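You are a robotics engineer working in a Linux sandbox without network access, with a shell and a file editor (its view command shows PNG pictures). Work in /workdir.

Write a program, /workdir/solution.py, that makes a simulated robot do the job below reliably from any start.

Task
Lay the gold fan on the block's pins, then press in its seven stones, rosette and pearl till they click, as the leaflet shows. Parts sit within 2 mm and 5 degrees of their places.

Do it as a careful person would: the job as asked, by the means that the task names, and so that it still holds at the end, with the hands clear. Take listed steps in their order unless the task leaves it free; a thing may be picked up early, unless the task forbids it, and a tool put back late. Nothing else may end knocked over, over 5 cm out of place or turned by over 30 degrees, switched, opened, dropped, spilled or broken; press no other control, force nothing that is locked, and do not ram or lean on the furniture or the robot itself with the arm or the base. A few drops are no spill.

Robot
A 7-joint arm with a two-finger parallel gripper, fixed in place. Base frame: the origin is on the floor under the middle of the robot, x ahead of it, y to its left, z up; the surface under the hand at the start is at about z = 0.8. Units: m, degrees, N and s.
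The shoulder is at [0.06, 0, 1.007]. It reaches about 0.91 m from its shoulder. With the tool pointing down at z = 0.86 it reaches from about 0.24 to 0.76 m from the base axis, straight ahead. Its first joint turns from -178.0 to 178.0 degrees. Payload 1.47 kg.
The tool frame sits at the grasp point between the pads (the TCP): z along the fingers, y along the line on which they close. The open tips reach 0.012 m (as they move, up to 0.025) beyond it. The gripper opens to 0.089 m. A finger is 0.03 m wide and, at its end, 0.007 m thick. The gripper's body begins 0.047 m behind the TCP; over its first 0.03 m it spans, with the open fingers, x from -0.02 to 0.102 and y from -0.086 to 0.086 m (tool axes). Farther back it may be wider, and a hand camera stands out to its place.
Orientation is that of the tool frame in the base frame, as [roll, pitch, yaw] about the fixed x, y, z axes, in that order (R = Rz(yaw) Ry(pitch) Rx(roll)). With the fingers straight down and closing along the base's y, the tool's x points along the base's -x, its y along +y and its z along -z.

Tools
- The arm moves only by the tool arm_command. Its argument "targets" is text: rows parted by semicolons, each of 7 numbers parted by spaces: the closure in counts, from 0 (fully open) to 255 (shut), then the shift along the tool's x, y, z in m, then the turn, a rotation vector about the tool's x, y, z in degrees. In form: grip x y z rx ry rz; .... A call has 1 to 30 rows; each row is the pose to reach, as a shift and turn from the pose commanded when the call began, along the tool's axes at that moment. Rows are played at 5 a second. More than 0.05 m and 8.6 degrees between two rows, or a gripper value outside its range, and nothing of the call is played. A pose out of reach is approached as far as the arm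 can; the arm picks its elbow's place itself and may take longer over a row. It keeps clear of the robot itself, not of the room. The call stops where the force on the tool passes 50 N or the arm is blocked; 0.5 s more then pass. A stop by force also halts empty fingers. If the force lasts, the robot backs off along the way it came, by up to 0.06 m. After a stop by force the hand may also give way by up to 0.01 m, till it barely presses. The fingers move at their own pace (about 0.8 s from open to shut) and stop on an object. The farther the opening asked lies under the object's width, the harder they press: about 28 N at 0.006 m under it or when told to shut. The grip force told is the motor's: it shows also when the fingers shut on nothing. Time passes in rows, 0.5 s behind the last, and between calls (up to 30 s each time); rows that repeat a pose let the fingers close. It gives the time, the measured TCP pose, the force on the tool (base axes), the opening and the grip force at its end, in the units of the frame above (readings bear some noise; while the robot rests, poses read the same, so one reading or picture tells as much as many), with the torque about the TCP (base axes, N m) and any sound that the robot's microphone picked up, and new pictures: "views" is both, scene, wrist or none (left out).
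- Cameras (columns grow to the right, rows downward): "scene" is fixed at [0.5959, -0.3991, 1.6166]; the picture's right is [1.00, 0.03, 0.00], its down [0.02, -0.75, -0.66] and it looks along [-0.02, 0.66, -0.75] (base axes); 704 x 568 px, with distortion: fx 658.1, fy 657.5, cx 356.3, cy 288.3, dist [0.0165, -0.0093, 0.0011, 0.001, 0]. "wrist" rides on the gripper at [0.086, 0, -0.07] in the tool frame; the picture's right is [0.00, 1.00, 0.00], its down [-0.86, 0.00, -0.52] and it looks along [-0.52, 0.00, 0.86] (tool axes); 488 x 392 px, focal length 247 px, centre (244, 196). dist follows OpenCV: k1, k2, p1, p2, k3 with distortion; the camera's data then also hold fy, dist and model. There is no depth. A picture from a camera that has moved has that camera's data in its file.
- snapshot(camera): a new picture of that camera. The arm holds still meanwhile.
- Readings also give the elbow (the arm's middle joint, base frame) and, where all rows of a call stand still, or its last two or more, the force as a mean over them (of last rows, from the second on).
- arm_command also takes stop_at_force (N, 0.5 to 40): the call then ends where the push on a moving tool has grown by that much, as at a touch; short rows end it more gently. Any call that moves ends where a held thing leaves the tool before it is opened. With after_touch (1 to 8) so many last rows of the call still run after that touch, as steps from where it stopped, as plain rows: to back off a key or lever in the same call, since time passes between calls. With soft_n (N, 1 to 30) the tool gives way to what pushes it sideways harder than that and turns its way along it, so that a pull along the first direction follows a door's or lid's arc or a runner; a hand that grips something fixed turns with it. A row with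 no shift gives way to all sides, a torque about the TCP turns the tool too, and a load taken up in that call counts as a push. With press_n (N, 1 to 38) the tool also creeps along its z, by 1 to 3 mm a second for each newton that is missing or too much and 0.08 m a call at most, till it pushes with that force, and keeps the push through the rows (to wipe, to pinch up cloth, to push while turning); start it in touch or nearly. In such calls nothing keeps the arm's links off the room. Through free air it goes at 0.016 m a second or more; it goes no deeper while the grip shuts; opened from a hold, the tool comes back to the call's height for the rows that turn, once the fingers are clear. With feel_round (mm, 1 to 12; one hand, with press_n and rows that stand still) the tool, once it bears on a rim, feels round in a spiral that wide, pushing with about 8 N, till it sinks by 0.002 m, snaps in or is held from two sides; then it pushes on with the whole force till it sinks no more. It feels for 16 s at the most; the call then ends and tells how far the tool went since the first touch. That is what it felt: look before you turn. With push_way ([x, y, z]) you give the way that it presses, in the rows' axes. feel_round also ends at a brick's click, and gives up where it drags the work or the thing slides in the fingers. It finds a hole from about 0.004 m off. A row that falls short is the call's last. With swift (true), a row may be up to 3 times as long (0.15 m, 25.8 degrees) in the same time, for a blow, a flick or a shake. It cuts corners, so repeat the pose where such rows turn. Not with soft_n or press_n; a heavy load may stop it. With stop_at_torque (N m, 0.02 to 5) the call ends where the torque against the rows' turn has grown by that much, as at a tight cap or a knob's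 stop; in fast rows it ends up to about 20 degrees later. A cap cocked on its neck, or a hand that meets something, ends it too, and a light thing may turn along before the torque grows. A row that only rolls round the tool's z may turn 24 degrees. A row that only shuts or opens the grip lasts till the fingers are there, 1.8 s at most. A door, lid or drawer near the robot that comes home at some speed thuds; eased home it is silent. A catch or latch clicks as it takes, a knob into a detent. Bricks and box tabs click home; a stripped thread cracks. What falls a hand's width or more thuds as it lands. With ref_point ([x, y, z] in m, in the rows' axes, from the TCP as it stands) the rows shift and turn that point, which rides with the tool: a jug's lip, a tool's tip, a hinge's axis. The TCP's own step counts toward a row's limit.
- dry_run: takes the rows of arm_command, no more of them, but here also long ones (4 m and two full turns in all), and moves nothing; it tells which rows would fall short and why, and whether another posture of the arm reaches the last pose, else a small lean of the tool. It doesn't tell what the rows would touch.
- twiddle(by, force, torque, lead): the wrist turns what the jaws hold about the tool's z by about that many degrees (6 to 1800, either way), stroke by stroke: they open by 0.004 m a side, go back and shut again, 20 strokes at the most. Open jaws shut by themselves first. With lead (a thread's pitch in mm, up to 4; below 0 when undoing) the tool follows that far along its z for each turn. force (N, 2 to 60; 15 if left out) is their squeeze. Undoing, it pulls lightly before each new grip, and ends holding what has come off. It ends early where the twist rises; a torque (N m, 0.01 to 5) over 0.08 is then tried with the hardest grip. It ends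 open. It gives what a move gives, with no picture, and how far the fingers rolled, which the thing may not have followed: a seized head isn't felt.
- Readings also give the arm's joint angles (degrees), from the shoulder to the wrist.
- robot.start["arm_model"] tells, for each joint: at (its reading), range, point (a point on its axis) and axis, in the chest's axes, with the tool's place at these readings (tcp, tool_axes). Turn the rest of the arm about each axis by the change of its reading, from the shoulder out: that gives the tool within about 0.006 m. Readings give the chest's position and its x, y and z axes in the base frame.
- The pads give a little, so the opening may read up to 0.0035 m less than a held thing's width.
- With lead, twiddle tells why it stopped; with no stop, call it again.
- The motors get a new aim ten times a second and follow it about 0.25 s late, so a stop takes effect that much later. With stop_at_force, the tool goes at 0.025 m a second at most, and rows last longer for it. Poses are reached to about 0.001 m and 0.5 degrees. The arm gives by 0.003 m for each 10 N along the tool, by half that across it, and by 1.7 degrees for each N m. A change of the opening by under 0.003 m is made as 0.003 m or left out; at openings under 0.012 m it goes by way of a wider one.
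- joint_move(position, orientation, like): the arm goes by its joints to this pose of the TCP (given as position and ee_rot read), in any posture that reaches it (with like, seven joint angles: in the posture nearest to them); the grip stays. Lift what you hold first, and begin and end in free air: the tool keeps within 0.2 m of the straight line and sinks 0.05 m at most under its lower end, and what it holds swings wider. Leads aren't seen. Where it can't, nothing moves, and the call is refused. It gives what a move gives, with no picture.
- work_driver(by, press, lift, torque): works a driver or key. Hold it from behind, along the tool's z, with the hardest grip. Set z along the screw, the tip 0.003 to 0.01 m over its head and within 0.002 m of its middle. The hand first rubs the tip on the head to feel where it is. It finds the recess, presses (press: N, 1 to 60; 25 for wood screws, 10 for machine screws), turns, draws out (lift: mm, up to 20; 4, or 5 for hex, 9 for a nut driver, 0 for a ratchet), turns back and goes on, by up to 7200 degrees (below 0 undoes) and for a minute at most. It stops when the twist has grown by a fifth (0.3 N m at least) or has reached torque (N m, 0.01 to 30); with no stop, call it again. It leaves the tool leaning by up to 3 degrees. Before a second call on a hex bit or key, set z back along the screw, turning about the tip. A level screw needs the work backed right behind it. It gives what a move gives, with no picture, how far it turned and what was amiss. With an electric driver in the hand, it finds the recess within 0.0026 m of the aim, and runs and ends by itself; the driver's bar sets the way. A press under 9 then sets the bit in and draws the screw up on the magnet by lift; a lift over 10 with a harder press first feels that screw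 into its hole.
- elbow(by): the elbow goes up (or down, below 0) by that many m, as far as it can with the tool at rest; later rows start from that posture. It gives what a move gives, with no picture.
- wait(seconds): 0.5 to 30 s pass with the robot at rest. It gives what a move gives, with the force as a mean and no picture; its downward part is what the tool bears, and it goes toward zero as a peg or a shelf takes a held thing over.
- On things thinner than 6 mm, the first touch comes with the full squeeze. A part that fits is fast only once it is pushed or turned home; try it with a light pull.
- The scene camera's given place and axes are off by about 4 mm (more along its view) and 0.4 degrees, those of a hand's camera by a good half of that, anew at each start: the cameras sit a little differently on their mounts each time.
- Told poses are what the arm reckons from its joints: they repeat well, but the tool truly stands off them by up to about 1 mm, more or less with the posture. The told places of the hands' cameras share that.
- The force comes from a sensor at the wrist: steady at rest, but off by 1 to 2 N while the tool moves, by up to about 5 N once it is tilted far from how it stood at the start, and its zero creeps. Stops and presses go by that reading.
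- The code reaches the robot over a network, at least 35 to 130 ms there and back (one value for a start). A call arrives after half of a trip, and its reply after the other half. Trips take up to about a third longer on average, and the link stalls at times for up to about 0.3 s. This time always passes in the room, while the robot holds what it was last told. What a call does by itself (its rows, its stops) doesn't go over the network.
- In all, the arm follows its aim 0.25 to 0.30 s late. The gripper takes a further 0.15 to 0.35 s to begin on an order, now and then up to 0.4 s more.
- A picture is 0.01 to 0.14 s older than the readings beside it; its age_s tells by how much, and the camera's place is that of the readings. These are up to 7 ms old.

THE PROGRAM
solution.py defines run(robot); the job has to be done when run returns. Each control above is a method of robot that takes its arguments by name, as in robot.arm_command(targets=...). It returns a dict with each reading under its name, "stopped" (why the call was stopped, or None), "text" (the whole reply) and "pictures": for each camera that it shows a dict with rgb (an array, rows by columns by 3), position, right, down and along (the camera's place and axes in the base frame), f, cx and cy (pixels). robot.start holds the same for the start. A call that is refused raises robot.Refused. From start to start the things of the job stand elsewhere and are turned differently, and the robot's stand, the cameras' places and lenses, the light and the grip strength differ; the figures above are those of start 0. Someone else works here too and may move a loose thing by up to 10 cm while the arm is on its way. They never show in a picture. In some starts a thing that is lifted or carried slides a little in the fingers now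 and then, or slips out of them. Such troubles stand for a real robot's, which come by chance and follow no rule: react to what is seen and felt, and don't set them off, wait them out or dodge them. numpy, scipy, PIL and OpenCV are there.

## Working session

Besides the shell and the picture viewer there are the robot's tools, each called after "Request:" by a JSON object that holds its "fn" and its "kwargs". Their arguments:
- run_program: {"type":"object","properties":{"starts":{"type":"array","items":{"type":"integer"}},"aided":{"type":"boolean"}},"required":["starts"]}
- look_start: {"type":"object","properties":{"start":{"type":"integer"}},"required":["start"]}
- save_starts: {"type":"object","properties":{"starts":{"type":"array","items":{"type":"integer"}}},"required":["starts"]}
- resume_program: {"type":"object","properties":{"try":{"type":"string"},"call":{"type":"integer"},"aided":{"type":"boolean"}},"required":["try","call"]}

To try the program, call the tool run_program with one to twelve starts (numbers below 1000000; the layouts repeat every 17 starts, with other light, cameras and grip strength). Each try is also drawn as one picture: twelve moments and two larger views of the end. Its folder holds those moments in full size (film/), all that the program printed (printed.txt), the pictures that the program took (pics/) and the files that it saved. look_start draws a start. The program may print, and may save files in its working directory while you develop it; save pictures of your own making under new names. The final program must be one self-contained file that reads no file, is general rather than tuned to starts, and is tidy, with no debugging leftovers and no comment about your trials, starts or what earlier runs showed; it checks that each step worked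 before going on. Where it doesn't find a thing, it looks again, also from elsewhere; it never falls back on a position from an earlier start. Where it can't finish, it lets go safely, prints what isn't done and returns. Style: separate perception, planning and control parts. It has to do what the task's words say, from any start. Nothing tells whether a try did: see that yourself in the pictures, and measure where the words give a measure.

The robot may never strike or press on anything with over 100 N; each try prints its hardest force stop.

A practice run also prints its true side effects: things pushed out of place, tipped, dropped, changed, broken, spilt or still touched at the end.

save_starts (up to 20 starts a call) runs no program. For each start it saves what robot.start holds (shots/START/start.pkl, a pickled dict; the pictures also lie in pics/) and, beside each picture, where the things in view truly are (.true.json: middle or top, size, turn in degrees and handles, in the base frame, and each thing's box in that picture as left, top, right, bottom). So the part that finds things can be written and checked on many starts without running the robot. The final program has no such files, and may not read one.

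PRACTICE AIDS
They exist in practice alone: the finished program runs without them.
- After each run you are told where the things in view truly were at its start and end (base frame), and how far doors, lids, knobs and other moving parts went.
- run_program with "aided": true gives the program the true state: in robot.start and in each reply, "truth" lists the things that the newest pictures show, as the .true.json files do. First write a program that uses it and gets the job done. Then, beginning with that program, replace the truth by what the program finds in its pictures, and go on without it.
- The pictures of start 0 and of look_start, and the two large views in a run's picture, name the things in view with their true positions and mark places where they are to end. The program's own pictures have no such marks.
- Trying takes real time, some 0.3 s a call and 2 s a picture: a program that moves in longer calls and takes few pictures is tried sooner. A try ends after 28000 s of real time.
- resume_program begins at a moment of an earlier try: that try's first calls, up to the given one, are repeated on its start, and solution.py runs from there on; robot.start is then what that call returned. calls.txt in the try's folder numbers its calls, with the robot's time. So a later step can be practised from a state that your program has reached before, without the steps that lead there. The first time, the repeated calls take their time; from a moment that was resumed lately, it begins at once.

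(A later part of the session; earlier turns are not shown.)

```bash
cd /workdir; wc -l src/*.py; cat src/1_shapes.py
```

```text
  220 src/1_shapes.py
  612 src/2_perception.py
  352 src/3_planning.py
   87 src/4_arm.py
  325 src/5_job.py
 1596 total
"""Assemble the fan centrepiece: fan on the pins, seven stones, rosette, pearl.

The file has four parts: shapes (what the things look like), perception (where
they are), planning (how to hold and carry them) and control (doing it).
Lengths are in metres and angles in degrees unless a name says otherwise.
"""
import functools
import itertools
from dataclasses import dataclass

import cv2
import numpy as np
from scipy.ndimage import map_coordinates
from scipy.optimize import least_squares
from scipy.spatial.transform import Rotation

# =============================================================================
# Shapes
# =============================================================================

MM = 1e-3
UP = np.array([0.0, 0.0, 1.0])


def turn(*rotation_vector):
    return Rotation.from_rotvec(rotation_vector, degrees=True).as_matrix()


def wrap(angle, period=360.0):
    return (angle + period / 2) % period - period / 2


def heading(vector):
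    return float(np.degrees(np.arctan2(vector[1], vector[0])))


def unit(vectors):
    return vectors / np.maximum(np.linalg.norm(vectors, axis=-1, keepdims=True), 1e-12)


class Pose:
    """A rigid placement; a @ b chains two, pose(points) maps points outwards."""

    def __init__(self, position=(0.0, 0.0, 0.0), axes=np.eye(3)):
        self.position = np.array(position, float)
        self.axes = np.array(axes, float)

    @classmethod
    def flat(cls, position, yaw=0.0):
        return cls(position, turn(0, 0, yaw))

    def __call__(self, points):
        return np.asarray(points) @ self.axes.T + self.position

    def __matmul__(self, other):
        return Pose(self(other.position), self.axes @ other.axes)

    def local(self, points):
        return (np.asarray(points) - self.position) @ self.axes

    def inverse(self):
        return Pose(self.local(np.zeros(3)), self.axes.T)

    def shifted(self, shift):
        return Pose(self.position + shift, self.axes)

    def varied(self, change):
        """Shifted along and turned about its own axes by the six numbers."""
        return self @ Pose(change[:3], turn(*change[3:]))

    @property
    def yaw(self):
        return heading(self.axes[:, 0])

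    @property
    def tilt(self):
        return float(np.degrees(np.arccos(np.clip(self.axes[2, 2], -1, 1))))

    @property
    def angle(self):
        return float(np.degrees(Rotation.from_matrix(self.axes).magnitude()))


def lathe(profile, centre=(0.0, 0.0), sides=36):
    """Corner points of a solid of revolution, from (radius, height) pairs in mm."""
    angle = np.arange(sides) * 2 * np.pi / sides
    return MM * np.array([[centre[0] + r * np.cos(a), centre[1] + r * np.sin(a), z]
                          for r, z in profile for a in angle])


def box(xs, ys, zs):
    """Corner points of a box, from its bounds in mm."""
    return MM * np.array(list(itertools.product(xs, ys, zs)), float)


def inset(points, corners):
    """How far points lie inside a box, seen from above; negative outside it."""
    low, high = corners.min(axis=0)[:2], corners.max(axis=0)[:2]
    beyond = np.maximum(low - points[..., :2], points[..., :2] - high)
    return -np.linalg.norm(np.maximum(beyond, 0), axis=-1) - np.minimum(beyond.max(axis=-1), 0)


@dataclass(frozen=True, eq=False)
class Kind:
    """A sort of part. Its origin is the middle of its foot."""
    name: str
    hue: float          # of its coloured portion, in the log-chroma plane
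    saturation: tuple   # the range that counts as that colour
    solids: tuple       # convex pieces of the coloured portion
    body: np.ndarray    # points that bound the whole part
    radius: float       # where the fingers hold it
    height: float
    grip_height: float  # of the point on its axis that the pads are to cover
    period: float = 0   # its shape repeats after this turn; 0 if it is round


def cabochon(name, hue, radius, height, saturation=(0.28, 9), fringe=0.2):
    """A domed stone, from sizes in mm; its colour ends by the fringe short of its edge."""
    arc, side = np.linspace(0, np.pi / 2, 8), radius - fringe
    dome = zip(side * np.cos(arc), height - 0.86 * radius * (1 - np.sin(arc)))
    solid = lathe([(side - 0.9, 0), (side, 0.9), *dome])
    body = lathe([(radius, 0), (radius, height)], sides=12)
    return Kind(name, hue, saturation, (solid,), body, radius * MM, height * MM, 7.8 * MM)


# The fan's sockets, from end to end: centre and radius in mm in the fan's frame.
SOCKETS = [((52 * np.sin(np.radians(24 * index)), 52 * np.cos(np.radians(24 * index))), 9.5 - abs(index))
           for index in range(-3, 4)]
PLATE_TOP, RIM_TOP = 4 * MM, 6.3 * MM


def beyond_plate(points):
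    """How far points in the fan's frame lie beside its plate."""
    return np.maximum(np.linalg.norm(points[..., :2], axis=-1) - 65 * MM, -15 * MM - points[..., 1])


def beyond_sockets(points):
    """How far points in the fan's frame lie beside the nearest socket's hollow."""
    return np.min([np.linalg.norm(points[..., :2] - np.multiply(centre, MM), axis=-1) - radius * MM
                   for centre, radius in SOCKETS], axis=0)


def fan_solids():
    rim = np.linspace(-0.0697, np.pi + 0.0697, 48)
    plate = MM * np.array([[59.9 * np.cos(a), 59.9 * np.sin(a), z] for z in (0, 3.7) for a in rim])
    solids = [plate, lathe([(13, 0), (13, 3.7)]), lathe([(8, 3.7), (8, 13), (7, 14)])]
    solids += [lathe([(6.7, 0), (6.7, 3.55)], (x, -8.05)) for x in (-58, 58)]
    solids += [lathe([(radius + 3.42, 0), (radius + 3.42, 3.7), (radius + 1.8, 6.3)], centre)
               for centre, radius in SOCKETS]
    return tuple(solids)


def fan_underside():
    disc = lathe([(radius, 0) for radius in range(8, 65, 8)], sides=48)
    return disc[beyond_plate(disc) < 0]


GOLD_HUE = -77
RED = cabochon("red stone", 6, 9.5, 16)
PURPLE = cabochon("purple stone", 53, 8.5, 15.3)
BLUE = cabochon("blue stone", 113, 7.5, 14.7)
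GREEN = cabochon("green stone", -149, 6.5, 14)
PEARL = cabochon("pearl", 10, 7, 13.4, saturation=(0.065, 0.3), fringe=0)
ROSETTE = Kind("rosette", GOLD_HUE, (0.2, 9), (lathe([(8.3, 9), (8.3, 12)]),),
               lathe([(16, 0), (8, 0), (16, 9), (8.3, 12)], sides=16), 16 * MM, 12 * MM, 5 * MM, period=30)
FAN = Kind("fan", GOLD_HUE, (0.35, 9), fan_solids(), fan_underside(), 8 * MM, 14 * MM, 8.3 * MM, period=360)
SMALL_KINDS = (RED, PURPLE, BLUE, GREEN, PEARL, ROSETTE)

# The block's origin is on its top, where the middle of the fan's post comes.
BLOCK_HEIGHT = 20 * MM
BLOCK = box((-80, 80), (-29.8, 78.3), (-20, -0.7))
PINS = MM * np.array([[-58.0, -8, 0], [58, -8, 0]])
PIN_RADIUS, PIN_HEIGHT = 3 * MM, 10 * MM
SNAP_TRAVEL = 1.2 * MM   # a part rests this far over its place until it is pressed home
MAT_HEIGHT = 3 * MM
MAT = box((-130, 130), (-60, 60), (-3, 0))
# The leaflet's origin is the middle of its foot; it leans back along its y.
LEAFLET = MM * np.array([[x, y, z] for x in (-210, 210) for y, z in ((-4, 0), (155, 265), (190, 0))])
TABLE_Z = 0.8
# Round the block, which is screwed to the bench: where the hand has room, where parts
# are sought, and where they may be put down well away from the edges.
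HAND_AREA = box((-320, 620), (-380, 190), (0, 0))
BENCH_AREA = box((-340, 620), (-220, 220), (0, 0))
SPARE_AREA = box((-220, 380), (-165, 100), (0, 0))

# The leaflet's steps after the first: each part, and its foot's place in the fan's frame.
ROSETTE_SEAT, PEARL_SEAT = 7.8 * MM, 16.9 * MM
SETTINGS = [((RED, PURPLE, BLUE, GREEN)[abs(index)], MM * np.array([*SOCKETS[3 + index][0], 3.0]))
            for index in (0, 1, -1, 2, -2, 3, -3)]
SETTINGS += [(ROSETTE, UP * ROSETTE_SEAT), (PEARL, UP * PEARL_SEAT)]

# The hand, in the tool's frame.
CAMERA_MOUNT = Pose((85.75 * MM, 0, -71.2 * MM), turn(0, -31.17, 0) @ turn(0, 0, 90))
FULL_OPENING = 89 * MM


def tip_reach(opening):
    """How far the fingertips lie beyond the TCP; the fingers swing on links."""
    link = 55 * MM
    return 25.3 * MM - link + np.sqrt(link ** 2 - (opening / 2 - 8 * MM) ** 2)


def finger_boxes(opening):
    """Pad and holder of each finger."""
    inner, tip = opening / 2 / MM, tip_reach(opening) / MM
    return [box((-15, 15), (side * inner, side * (inner + thick)), (tip - 45, tip - back))
            for side in (-1, 1) for thick, back in ((7, 0), (17, 13))]


def link_boxes(opening):
    """The links between the fingers and the gripper's body."""
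    inner, tip = opening / 2 / MM, tip_reach(opening) / MM
    return [box((-20, 20), (side * inner, side * (inner + wide)), (tip - 75, tip - back))
            for side in (-1, 1) for wide, back in ((22, 30), (44, 48))]


BODY_BOXES = [box((-38, 38), (-56, 56), (-150, -47)),    # gripper
              box((20, 110), (-22, 22), (-110, -47)),    # camera
              box((-68, -38), (-26, 26), (-145, -77)),   # connector box
              box((-55, 55), (-55, 55), (-300, -150))]   # wrist
```

```bash
cd /workdir; sed -n 1,420p src/2_perception.py
```

```text
# =============================================================================
# Perception
# =============================================================================

class View:
    """One picture, white-balanced, with the camera that took it."""

    def __init__(self, picture, opening=None, mount_error=Pose()):
        left, _, right = np.linalg.svd(np.c_[picture["right"], picture["down"], picture["along"]])
        self.told = Pose(picture["position"], left @ right)
        self.camera = self.told @ mount_error
        self.tool = self.told @ CAMERA_MOUNT.inverse()
        self.opening = opening
        self.focal = np.array([picture["f"], picture.get("fy", picture["f"])])
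        self.centre = np.array([picture["cx"], picture["cy"]])
        self.radial = np.asarray(picture.get("dist", (0, 0)))[:2]

        rgb = cv2.GaussianBlur(np.asarray(picture["rgb"], np.float32), (0, 0), 0.5)
        self.shape = rgb.shape[:2]
        smooth = cv2.GaussianBlur(rgb, (0, 0), 0.7)
        ratios = np.log(smooth[..., ::2] + 8) - np.log(smooth[..., 1:2] + 8)
        cast = self._colour_cast(ratios[(smooth[..., 1] > 50) & (smooth[..., 1] < 220)][::7])
        ratios -= cast
        self.hue = np.degrees(np.arctan2(ratios[..., 1], ratios[..., 0]))
        self.saturation = np.linalg.norm(ratios, axis=2)
        self.chroma = (rgb[..., ::2] + 8) * np.exp(-cast) - (rgb[..., 1:2] + 8)
        self.light = rgb.mean(axis=2)

    @staticmethod
    def _colour_cast(ratios):
        """The commonest near-grey colour is taken to be grey."""
        cast = np.zeros(2, np.float32)
        for reach in (0.2, 0.12, 0.07):
            near = ratios[np.linalg.norm(ratios - cast, axis=1) < reach]
            if len(near):
                cast = np.median(near, axis=0)
        return cast

    def _distortion(self, plane):
        square = np.minimum((plane ** 2).sum(axis=-1, keepdims=True), 1.0)
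        return 1 + self.radial[0] * square + self.radial[1] * square ** 2

    def project(self, points, camera=None):
        inside = (camera or self.camera).local(points)
        plane = inside[..., :2] / np.maximum(inside[..., 2:], 5 * MM)
        return plane * self._distortion(plane) * self.focal + self.centre

    def on_level(self, pixels, z):
        """Where the pixels' rays meet the height z."""
        plane = (np.asarray(pixels) - self.centre) / self.focal
        plane = plane / self._distortion(plane)
        rays = np.concatenate([plane, np.ones_like(plane[..., :1])], -1) @ self.camera.axes.T
        length = (z - self.camera.position[2]) / np.minimum(rays[..., 2:], -1e-3)
        return self.camera.position + rays * length

    def silhouette(self, solids, scale=1, grow=0):
        """The mask that convex solids (in the base frame) cover."""
        mask = np.zeros(np.multiply(self.shape, scale), np.uint8)
        for solid in solids:
            corners = np.clip(self.project(solid) * scale - 0.5, -2e4, 2e4)
            cv2.fillConvexPoly(mask, cv2.convexHull(np.round(corners * 16).astype(np.int32)), 1, shift=4)
        return cv2.dilate(mask, np.ones((2 * grow + 1,) * 2, np.uint8)) if grow else mask

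    def hidden(self, solids=(), grow=2):
        """The mask of what the fingers and the given solids cover."""
        hand = [] if self.opening is None else finger_boxes(self.opening) + link_boxes(self.opening)
        return self.silhouette([self.tool(piece) for piece in hand] + list(solids), grow=grow)

    def coloured(self, hue, saturation, spread=22):
        return ((np.abs(wrap(self.hue - hue)) < spread) & (self.saturation > saturation[0])
                & (self.saturation < saturation[1])).astype(np.uint8)

    def tinted(self, hue, least):
        """The mask of thin marks that differ from their surroundings by this hue."""
        levels = np.clip(self.chroma + 128.5, 0, 255).astype(np.uint8)
        tint = self.chroma + 128 - np.dstack([cv2.medianBlur(levels[..., c].copy(), 35) for c in (0, 1)])
        off = wrap(np.degrees(np.arctan2(tint[..., 1], tint[..., 0])) - hue)
        return ((np.abs(off) < 28) & (np.linalg.norm(tint, axis=2) > least)).astype(np.uint8)

    def sample(self, image, pixels, order=1, outside=0.0):
        return map_coordinates(image, [pixels[..., 1] - 0.5, pixels[..., 0] - 0.5],
                               order=order, cval=outside)

    def from_above(self, image, frame, half_size, step, outside=0.0):
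        """The image as it lies on the frame's x-y plane (columns along x, rows along y)."""
        xs, ys = (np.arange(-round(h / step), round(h / step) + 1) * step for h in half_size)
        grid = np.stack([*np.meshgrid(xs, ys), np.zeros((len(ys), len(xs)))], -1)
        return self.sample(image.astype(np.float32), self.project(frame(grid)), outside=outside)


# --- Fitting a known shape to its edges --------------------------------------

@dataclass
class Edges:
    """Points of a shape's outline, with the edge found for each in a view."""
    points: np.ndarray
    pixels: np.ndarray
    normals: np.ndarray
    sought: int

    def misfit(self, view, pose, camera=None):
        return ((view.project(pose(self.points), camera) - self.pixels) * self.normals).sum(axis=1)


@dataclass
class Fit:
    pose: Pose
    support: float   # the share of the visible outline that lies on an edge
    count: int       # and how many points that is
    shares: list     # the support in each view
    edges: list


def outline(view, solids, pose, spacing=1.5):
    """Evenly spaced points (in the shape's frame) of its outline, their pixels and normals."""
    points, normals = [], []
    for solid in solids:
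        pixels = view.project(pose(solid))
        ring = cv2.convexHull(pixels.astype(np.float32), returnPoints=False)[:, 0]
        ring = np.append(ring, ring[0])
        sides = np.diff(pixels[ring], axis=0)
        run = np.r_[0, np.cumsum(np.linalg.norm(sides, axis=1))]
        marks = np.arange(spacing / 2, run[-1], max(spacing, run[-1] / 600))
        side = np.searchsorted(run, marks) - 1
        share = ((marks - run[side]) / (run[side + 1] - run[side]))[:, None]
        points.append(solid[ring[side]] * (1 - share) + solid[ring[side + 1]] * share)
        normals.append(unit(sides[side][:, ::-1] * (1, -1)))
    points, normals = np.vstack(points), np.vstack(normals)
    pixels = view.project(pose(points))
    keep = np.ones(len(points), bool)
    if len(solids) > 1:
        body = view.silhouette([pose(solid) for solid in solids], scale=4)
        for beyond in (0.45, 2.5):
            keep &= view.sample(body, (pixels + beyond * normals) * 4, order=0) == 0
    return points[keep], pixels[keep], normals[keep]


def find_edges(view, solids, pose, look, hidden, reach, lowest):
    """Search across the outline for where the shape's look ends.

    look is a hue, or "dark" or "bright". Outline points under the height lowest are
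    left out: the foot of a shiny wall mirrors the ground and has no clear edge.
    """
    points, pixels, normals = outline(view, solids, pose)
    keep = points[:, 2] >= lowest
    for beyond in (-2, 0, 2):
        keep &= view.sample(hidden, pixels + beyond * normals, order=0, outside=1) == 0
    points, pixels, normals = points[keep], pixels[keep], normals[keep]
    steps = np.arange(-reach - 0.75, reach + 0.76, 0.25)
    across = pixels[:, None] + steps[:, None] * normals[:, None]
    if isinstance(look, str):
        profile = view.sample(view.light, across, order=3) * (1 if look == "bright" else -1)
    else:
        colours = np.stack([view.sample(view.chroma[..., c], across, order=3) for c in (0, 1)], -1)
        own = np.array([np.cos(np.radians(look)), np.sin(np.radians(look))])
        strength = np.maximum((colours[:, :len(steps) // 2] @ own).max(axis=1, initial=0), 8)
        contrast = unit(strength[:, None] * own - colours[:, -4:].mean(axis=1))
        profile = (colours * contrast[:, None]).sum(axis=2)
    fall = profile[:, :-4] - profile[:, 4:]
    peak = np.clip(fall.argmax(axis=1), 1, fall.shape[1] - 2)
    before, top, after = (fall[np.arange(len(peak)), peak + k] for k in (-1, 0, 1))
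    offset = steps[peak + 2] + 0.125 * (before - after) / np.minimum(before - 2 * top + after, -1e-6)
    found = (top > 2.5) & (top >= before) & (top >= after)
    return Edges(points[found], (pixels + offset[:, None] * normals)[found], normals[found], len(points))


def fit_shape(views, solids, guess, look, freedom, reaches=(6, 4, 2.5, 2), behind=(), lowest=-1.0):
    """Move a shape from its guess until its outline lies on the views' edges.

    freedom says how far the guess may be off along (mm) and about (degrees) the
    shape's own axes; behind lists solids that may hide it.
    """
    scale = np.multiply(freedom, (MM, MM, MM, 1, 1, 1))
    masks = [view.hidden(behind) for view in views]
    change = np.zeros(6)
    for reach in reaches:
        edges = [find_edges(view, solids, guess.varied(change * scale), look, mask, reach, lowest)
                 for view, mask in zip(views, masks)]

        def misfit(trial):
            pose = guess.varied(trial * scale)
            return np.concatenate([found.misfit(view, pose) for view, found in zip(views, edges)])

        for tolerance in (reach / 2, reach / 4, reach / 6, reach / 6):
            errors = misfit(change)
            slopes = np.stack([misfit(change + step) - errors for step in 0.01 * np.eye(6)], 1) / 0.01
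            weighted = slopes / (1 + (errors[:, None] / tolerance) ** 2)
            change -= np.linalg.solve(weighted.T @ slopes + np.eye(6), weighted.T @ errors + change)
    pose = guess.varied(change * scale)
    counts = [int((np.abs(found.misfit(view, pose)) < 0.7).sum()) for view, found in zip(views, edges)]
    sought = [max(found.sought, 1) for found in edges]
    return Fit(pose, sum(counts) / sum(sought), sum(counts), list(np.divide(counts, sought)), edges)


def fit_fan(views, guess, freedom, behind=(), look=GOLD_HUE):
    return fit_shape(views, FAN.solids, guess, look, freedom, (8, 5, 3, 2, 2), behind, lowest=3.4 * MM)


def fit_part(views, kind, guess, freedom):
    if kind is FAN:
        return fit_fan(views, guess, freedom)
    return fit_shape(views, kind.solids, guess, kind.hue, freedom, (7, 4, 3, 2))


def fit_block(views, guess, freedom, behind=()):
    return fit_shape(views, [BLOCK], guess, "dark", freedom, (12, 7, 4, 2, 2), behind, lowest=-0.8 * MM)


def calibrate_mount(views, fits):
    """The hand camera's error on its mount, from views of the fan lying still.

    Also gives the fan's pose and the largest shift that any view needs to agree.
    """
    mount_scale = np.array([2 * MM] * 3 + [0.25] * 3)
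    fan_scale = np.array([10 * MM, 10 * MM, 0.05 * MM, 0.05, 0.05, 5])
    arm_scale = np.array([0.3 * MM] * 3 + [0.05] * 3)
    middle = np.mean([fit.pose.position for fit in fits], axis=0)
    fan = Pose.flat((*middle[:2], TABLE_Z), fits[0].pose.yaw)
    if np.mean([fit.pose.tilt for fit in fits]) > 1:
        fan_scale[2:5] = 3 * MM, 3, 3

    def unpack(values):
        return (Pose().varied(values[:6] * mount_scale), fan.varied(values[6:12] * fan_scale),
                values[12:].reshape(-1, 6) * arm_scale)

    def misfit(values):
        mount, pose, slacks = unpack(values)
        return np.concatenate([fit.edges[0].misfit(view, pose.varied(slack), view.told @ mount)
                               for view, fit, slack in zip(views, fits, slacks)] + [0.3 * values])

    values = least_squares(misfit, np.zeros(12 + 6 * len(views))).x
    mount, pose, slacks = unpack(least_squares(misfit, values, loss="soft_l1", f_scale=0.3).x)
    return mount, pose, float(np.linalg.norm(slacks[:, :3], axis=1).max())


# --- Finding things ------------------------------------------------------------

def patches(mask, smallest):
    """The outer contours of a mask's patches, in pixel coordinates."""
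    contours, _ = cv2.findContours(mask, cv2.RETR_EXTERNAL, cv2.CHAIN_APPROX_NONE)
    return [c[:, 0].astype(np.float32) + 0.5 for c in contours if cv2.contourArea(c) >= smallest]


def overlap(first, second):
    """Intersection over union of two point sets' convex hulls."""
    first, second = (cv2.convexHull(np.float32(points)) for points in (first, second))
    shared = cv2.intersectConvexConvex(first, second)[0]
    return shared / max(cv2.contourArea(first) + cv2.contourArea(second) - shared, 1e-6)


def hull_centre(pixels):
    moments = cv2.moments(cv2.convexHull(np.float32(pixels)))
    return np.array([moments["m10"], moments["m01"]]) / max(moments["m00"], 1e-6)


def centred_on(view, solid, pixel, pose):
    """The pose, slid level until the solid's silhouette is centred on the pixel."""
    z = pose(solid)[:, 2].mean()
    pose = pose.shifted(view.on_level(pixel, z) - pose(solid).mean(axis=0))
    for _ in range(2):
        pose = pose.shifted(view.on_level(pixel, z) - view.on_level(hull_centre(view.project(pose(solid))), z))
    return pose


def spot_blocks(view):
    """(score, pose) of each brown patch that is shaped like the block; either end may be the front."""
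    mask = cv2.morphologyEx(view.coloured(-32, (0.11, 0.9), 26), cv2.MORPH_OPEN, np.ones((3, 3), np.uint8))
    found = []
    for patch in patches(mask, 400):
        ground = view.on_level(patch, TABLE_Z + BLOCK_HEIGHT / 2)
        _, (width, depth), angle = cv2.minAreaRect(np.float32(ground[:, :2] / MM))
        pose = Pose.flat((0, 0, TABLE_Z + BLOCK_HEIGHT), angle if width > depth else angle + 90)
        pose = centred_on(view, BLOCK, hull_centre(patch), pose)
        score = overlap(patch, view.project(pose(BLOCK)))
        if score > 0.72:
            found.append((score, pose))
    return found


def best_block(views):
    found = [(score, pose) for view in views for score, pose in spot_blocks(view)
             if 0.3 < np.linalg.norm(pose.position[:2]) < 0.85]
    return max(found, key=lambda pair: pair[0])[1] if found else None


def pins_to_front(view, block):
    """The block's pose, turned end for end if its pins show at the other side."""
    def roughness(pose):
        spots = [view.from_above(np.log(view.light + 8), pose.shifted(pose.axes @ (pin + UP * PIN_HEIGHT / 2)),
                                 (6 * MM, 6 * MM), 0.5 * MM) for pin in PINS]
        return min(spot.std() for spot in spots)

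    return max((block, turned_round(block)), key=roughness)


def spot_fan(view, z, behind=()):
    """(score, pose) of the best match of the fan's outline to the gold in a view."""
    step, half = 2 * MM, 50
    mask = view.coloured(FAN.hue, FAN.saturation) & (1 - view.hidden(behind))
    template = np.zeros((2 * half + 1,) * 2, np.float32)
    for solid in FAN.solids:
        cv2.fillConvexPoly(template, cv2.convexHull(np.round(solid[:, :2] / step + half).astype(np.int32)), 1)
    best = (0.0, None)
    for patch in patches(mask, 150):
        ground = view.on_level(patch, z + PLATE_TOP)
        if not 3000 < cv2.contourArea(np.float32(ground[:, :2] / MM)) < 14000:
            continue
        frame = Pose(ground.mean(axis=0))
        gold = view.from_above(mask, frame, (0.15, 0.15), step)
        for yaw in range(0, 360, 3):
            turned = cv2.warpAffine(template, cv2.getRotationMatrix2D((half, half), -yaw, 1), template.shape)
            shared = cv2.matchTemplate(gold, turned, cv2.TM_CCORR)
            _, most, _, place = cv2.minMaxLoc(shared)
            score = most / (gold.sum() + turned.sum() - most)
            if score > best[0]:
                shift = (np.array(place) + half - len(gold) // 2) * step
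                best = (score, Pose.flat((*(frame.position[:2] + shift), z), yaw))
    return best


def match_outline(views, frame, half_size, segments, yaws):
    """Where a bright flat shape lies on the frame's plane: (score, pose).

    segments are (start, end, weight) of its edges, which have the bright side on their left.
    """
    step, total, seen = 2 * MM, 0, 0
    for view in views:
        light = view.from_above(np.where(view.hidden(), np.nan, np.log(view.light + 8)),
                                frame, half_size, step, outside=np.nan)
        slope = np.stack(np.gradient(cv2.GaussianBlur(light, (7, 7), 1.2))[::-1], -1)
        slope /= np.maximum(np.linalg.norm(slope, axis=2, keepdims=True), 0.06)
        total, seen = total + np.nan_to_num(slope), seen + np.isfinite(slope)
    slope = np.float32(total / np.maximum(seen, 1))
    half = int(max(np.linalg.norm(end) for segment in segments for end in segment[:2]) / step) + 2
    best = (0.0, None)
    for yaw in yaws:
        kernel, length = np.zeros((2 * half + 1, 2 * half + 1, 2), np.float32), 0
        for start, end, weight in segments:
            count = int(np.linalg.norm(np.subtract(end, start)) / step)
            line = np.linspace(start, end, count) @ turn(0, 0, yaw)[:2, :2].T
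            columns, rows = np.round(line / step).astype(int).T + half
            np.add.at(kernel, (rows, columns), weight * unit(line[-1] - line[0])[::-1] * (-1, 1))
            length += count * (weight > 0)
        score = sum(cv2.filter2D(slope[..., c], -1, kernel[..., c], borderType=cv2.BORDER_CONSTANT)
                    for c in (0, 1)) / length
        _, most, _, place = cv2.minMaxLoc(score)
        if most > best[0]:
            shift = (np.array(place) - np.array(score.shape[::-1]) // 2) * step
            best = (most, frame @ Pose.flat((*shift, 0), yaw))
    return best


def find_leaflet(views, block):
    """The leaflet stands beside the block; its white foot is a straight edge on the table."""
    half, past = LEAFLET[:, 0].max(), 0.04
    foot = [((-half, 0), (half, 0), 1), ((-half - past, 0), (-half, 0), -1), ((half, 0), (half + past, 0), -1)]
    frame = block @ Pose(BLOCK.mean(axis=0) * (1, 1, 0) - UP * BLOCK_HEIGHT)
    score, pose = match_outline(views, frame, (0.7, 0.13), foot, np.arange(-20, 20.1, 0.5))
    return pose if score > 0.3 else None


def find_mat(views, block):
    corners = [(-0.13, -0.06), (0.13, -0.06), (0.13, 0.06), (-0.13, 0.06)]
    sides = [(corners[k - 1], corners[k], 1) for k in range(4)]
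    frame = block.shifted(UP * (MAT_HEIGHT - BLOCK_HEIGHT))
    score, pose = match_outline(views, frame, (0.6, 0.3), sides, np.arange(-30, 30.1, 1.5))
    if score < 0.4:
        return None
    return fit_shape(views, [MAT], pose, "bright", (5, 5, 0, 0, 0, 2), (4, 2.5, 2), lowest=-0.1 * MM).pose


def spot_small(view, kind, surface_of, behind=()):
    """(score, pose) of each patch that looks like a part of this kind standing on something.

    surface_of(view, pixel, height) gives the level of what stands under a pixel.
    """
    mask = view.coloured(kind.hue, kind.saturation, 28 if kind is PEARL else 22)
    if kind is ROSETTE:
        mask = view.tinted(kind.hue, 9)
    hidden = view.hidden(behind, grow=0)
    if kind is PEARL:
        mask &= view.light > np.median(view.light[hidden == 0]) * 0.8
        mask = cv2.morphologyEx(mask, cv2.MORPH_OPEN, np.ones((3, 3), np.uint8))
    mask = cv2.morphologyEx(mask & (1 - hidden), cv2.MORPH_CLOSE, np.ones((3, 3), np.uint8))
    solid, found = kind.solids[0], []
    for patch in patches(mask, 14):
        pixel = hull_centre(patch)
        level = surface_of(view, pixel, solid[:, 2].mean())
        pose = centred_on(view, solid, pixel, Pose((0, 0, level)))
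        expected = view.project(pose(solid))
        score = overlap(pixel + (patch - pixel) + 0.5 * unit(patch - pixel), expected)
        around = pixel + (expected[::5] - pixel) * (3 if kind is ROSETTE else 2)
        plain = (view.sample(view.saturation, around, order=0) < 0.25).mean()
        if score > 0.5 and (plain > 0.4 or level > TABLE_Z + BLOCK_HEIGHT / 2):
            found.append((score, pose))
    return found


def petal_yaw(view, rosette):
    """The rosette's turn, such that its x axis passes between two petals."""
    angle = np.radians(np.arange(0, 360, 1.5))
    hidden, light = view.hidden(), np.log(view.light + 8)
    radius = (15.6 - 0.9 * np.cos(12 * angle)) * MM
    rim = np.c_[radius * np.cos(angle), radius * np.sin(angle), np.full(len(angle), 6 * MM)]

    def edge_strength(yaw):
        pixels = view.project(Pose.flat(rosette.position, yaw)(rim))
        across = 0.7 * unit(np.roll(pixels, 1, 0) - np.roll(pixels, -1, 0))[:, ::-1] * (1, -1)
        step = view.sample(light, pixels + across) - view.sample(light, pixels - across)
        return (np.tanh(np.abs(step) / 0.15) * (view.sample(hidden, pixels, order=0, outside=1) == 0)).sum()

    yaws = np.arange(0, 30, 2.5)
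    wave = sum(edge_strength(yaw) * np.exp(12j * np.radians(yaw)) for yaw in yaws)
    return float(np.degrees(np.angle(wave)) / 12)


# --- What is known about the workplace -----------------------------------------
```

```bash
cd /workdir; sed -n 420,620p src/2_perception.py
```

```text
@dataclass(eq=False)
class Part:
    kind: Kind
    pose: Pose
    trust: float = 1.0      # grows with each sighting, falls when it is missed
    distance: float = 1.0   # of the camera that gave its pose

    @property
    def grip_point(self):
        return self.pose(UP * self.kind.grip_height)

    @property
    def bottom(self):
        return self.pose.position[2] if self.pose.tilt <= 3 else self.body()[:, 2].min()

    def solids(self):
        return [self.pose(solid) for solid in self.kind.solids]

    def body(self):
        return self.pose(self.kind.body)


def resting(part, level, tilt=0.0, direction=0.0):
    """The part's pose if it rests on that level with its top tipped in that direction."""
    axes = turn(0, 0, direction) @ turn(0, tilt, 0)
    tipped = Part(part.kind, Pose(part.grip_point - axes @ UP * part.kind.grip_height, axes))
    return tipped.pose.shifted(UP * (level - tipped.bottom))


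def measure_stone(views, part, level):
    """A stone may stand upright, on its head or lie on its side."""
    def fit_as(tilt, direction=0.0):
        height = 1 if len(views) > 1 else 0
        freedom = (height, 3, 3, 10, 0, 0) if tilt == 90 else (3, 3, height, 0, 0, 0)
        fit = fit_part(views, part.kind, resting(part, level, tilt, direction), freedom)
        afloat = Part(part.kind, fit.pose).bottom - level
        return fit.support - min((afloat / (6 * MM)) ** 2, 0.25) - (0.08 if tilt else 0), fit

    options = [fit_as(0)]
    if options[0][0] < 0.75:
        options += [fit_as(180)] + [fit_as(90, direction) for direction in range(0, 360, 30)]
    return max(options, key=lambda option: option[0])[1]


def measure_rosette(views, part, level):
    """The rosette may lie flat or lean on something."""
    fit = fit_part(views, ROSETTE, resting(part, level), (3, 3, 1 if len(views) > 1 else 0, 0, 0, 0))
    if fit.support < 0.55:
        leaning = max((fit_part(views, ROSETTE, resting(part, level, 22, direction), (3, 3, 4, 10, 10, 0))
                       for direction in range(0, 360, 45)), key=lambda other: other.support)
        if leaning.support > fit.support + 0.12 and leaning.pose.tilt > 12:
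            return leaning
    fit.pose = Pose.flat(fit.pose.position, petal_yaw(views[-1], fit.pose))
    return fit


def measure_fan(views, part, level):
    """The fan may lie flat or lean on something."""
    fit = fit_fan(views, part.pose, (4, 4, 1, 1, 1, 3))
    if fit.support < 0.8:
        free = [fit_fan(views, part.pose.varied((0, 0, 0, *tip, 0)), (8, 8, 10, 10, 10, 5))
                for tip in itertools.product((-12, 0, 12), repeat=2)]
        fit = max([fit, *free], key=lambda other: other.support)
    return fit


def measure(views, part, level):
    """Fit a loose part to close views, the first of them from above; level is that of the surface under it."""
    fit = {FAN: measure_fan, ROSETTE: measure_rosette}.get(part.kind, measure_stone)(views, part, level)
    afloat = Part(part.kind, fit.pose).bottom - level
    if afloat < 3.5 * MM and not 3 < fit.pose.tilt < 60:
        fit.pose = fit.pose.shifted(-UP * afloat)
    return fit


def measure_held(view, held, turned):
    """Fit a held part; the pads fix it across the fingers only. turned says that it may have turned in them."""
    guess = view.tool @ held.pose
    if held.kind is FAN:
        return fit_fan([view], guess, (3, 3, 2, 3, 3, 3))
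    fit = fit_part([view], held.kind, Pose.flat(guess.position, view.tool.yaw), (1.0, 0.3, 0.6, 0, 0, 0))
    twist = wrap(petal_yaw(view, fit.pose) - guess.yaw, 30) if turned and held.kind is ROSETTE else 0
    fit.pose = Pose(fit.pose.position, turn(0, 0, twist) @ guess.axes)
    return fit


def turned_round(block):
    return block @ Pose.flat(2 * BLOCK.mean(axis=0) * (1, 1, 0), 180)


def facing_robot(block):
    return block if block.axes[:, 1] @ block.position > 0 else turned_round(block)


class Bench:
    """The things on the bench, as last seen."""

    def __init__(self, block):
        self.block = block
        self.frame = facing_robot(block)   # x along the bench, y away from the robot
        self.leaflet = self.mat = None
        self.loose, self.seated = [], []

    @property
    def fan(self):
        return next((part for part in self.seated + self.loose if part.kind is FAN), None)

    def level(self, points):
        """The height of the surface under points."""
        z = TABLE_Z
        for pose, solid in ((self.mat, MAT), (self.block, BLOCK)):
            if pose:
                z = np.where(inset(pose.local(points), solid) > 0, pose.position[2], z)
        if self.seated:
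            flat = self.fan.pose.local(points)
            capped = any(part.kind is ROSETTE for part in self.seated)
            hub_radius, hub_top = (ROSETTE.radius, PEARL_SEAT) if capped else (FAN.radius, ROSETTE_SEAT)
            z = z + np.select([np.linalg.norm(flat[..., :2], axis=-1) < hub_radius,
                               np.abs(beyond_sockets(flat) - 1.8 * MM) < 1.2 * MM, beyond_plate(flat) < 0],
                              [hub_top + SNAP_TRAVEL, RIM_TOP, PLATE_TOP])
        return z

    def surface_of(self, view, pixel, height):
        """The level of what stands under a pixel, which shows a point this high over it."""
        on_block = np.array([PEARL_SEAT + SNAP_TRAVEL, ROSETTE_SEAT + SNAP_TRAVEL, PLATE_TOP, 0])
        for z in (*(self.block.position[2] + on_block), TABLE_Z + MAT_HEIGHT):
            if self.level(view.on_level(pixel, z + height)) >= z - MM:
                return z
        return TABLE_Z

    def stands_level(self, part):
        """Whether the part stands upright rather than propped on an edge."""
        foot = part.pose.position
        core, sole = (self.level(foot + lathe([(radius, 0)], sides=12)) for radius in (2, part.kind.radius / MM - 1.5))
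        return part.pose.tilt < 8 and abs(foot[2] - core.min()) < 2 * MM and sole.max() < core.min() + MM

    def covers(self, kind=None):
        """Solids in front of which no part of this kind is looked for."""
        others = [part for part in self.seated + self.loose
                  if (part.kind is FAN and kind is ROSETTE) or (part.kind is kind and part in self.seated)]
        return [self.leaflet(LEAFLET)] * bool(self.leaflet) + [s for part in others for s in part.solids()]

    def note_fan(self, view):
        """Bring the loose fan up to date with a view; gives it if it shows."""
        score, pose = spot_fan(view, TABLE_Z, self.covers())
        if pose and inset(self.block.local(pose.position), BLOCK) > -0.05:
            score, pose = max((score, pose), spot_fan(view, self.block.position[2], self.covers()),
                              key=lambda pair: pair[0])
        if score < 0.7 or inset(self.frame.local(pose.position), BENCH_AREA) < 0:
            return None
        if not self.fan:
            self.loose.append(Part(FAN, pose))
        self.fan.pose = pose
        return self.fan

    def note(self, view):
        """Bring the small loose parts up to date with a view; gives those that show."""
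        sighted = []
        for kind in SMALL_KINDS:
            for score, pose in spot_small(view, kind, self.surface_of, self.covers(kind)):
                distance = np.linalg.norm(pose.position - view.camera.position)
                if inset(self.frame.local(pose.position), BENCH_AREA) < 0 or distance > 0.55:
                    continue
                part = self.nearest(kind, pose.position, 12 * MM)
                if not part:
                    part = Part(kind, pose, trust=0.0)
                    self.loose.append(part)
                part.trust = min(part.trust + score ** 3, 2.0)
                if distance < part.distance + 0.02 or np.linalg.norm(pose.position - part.pose.position) > 6 * MM:
                    part.pose, part.distance = pose, distance
                sighted.append(part)
        hidden = view.hidden([self.block(BLOCK), *self.covers()], grow=8)
        for part in self.loose:
            middle = part.pose(UP * part.kind.height / 2)
            if (part.kind in SMALL_KINDS and part not in sighted and np.linalg.norm(middle - view.camera.position) < 0.35
                    and not view.sample(hidden, view.project(middle[None]), order=0, outside=1)[0]):
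                part.trust /= 3
        self.loose = [part for part in self.loose if part.trust > 0.1]
        return sighted

    def forget(self, part):
        self.loose = [other for other in self.loose if other is not part]

    def nearest(self, kind, point, within):
        near = [part for part in self.loose
                if part.kind is kind and np.linalg.norm((part.pose.position - point)[:2]) < within]
        return min(near, key=lambda part: np.linalg.norm(part.pose.position - point), default=None)

    def likeliest(self, kind, point):
        """The surest part of a kind; of several sure ones, that nearest to the point."""
        return max((part for part in self.loose if part.kind is kind), default=None,
                   key=lambda part: (min(part.trust, 0.8), -np.linalg.norm(part.pose.position - point)))
```

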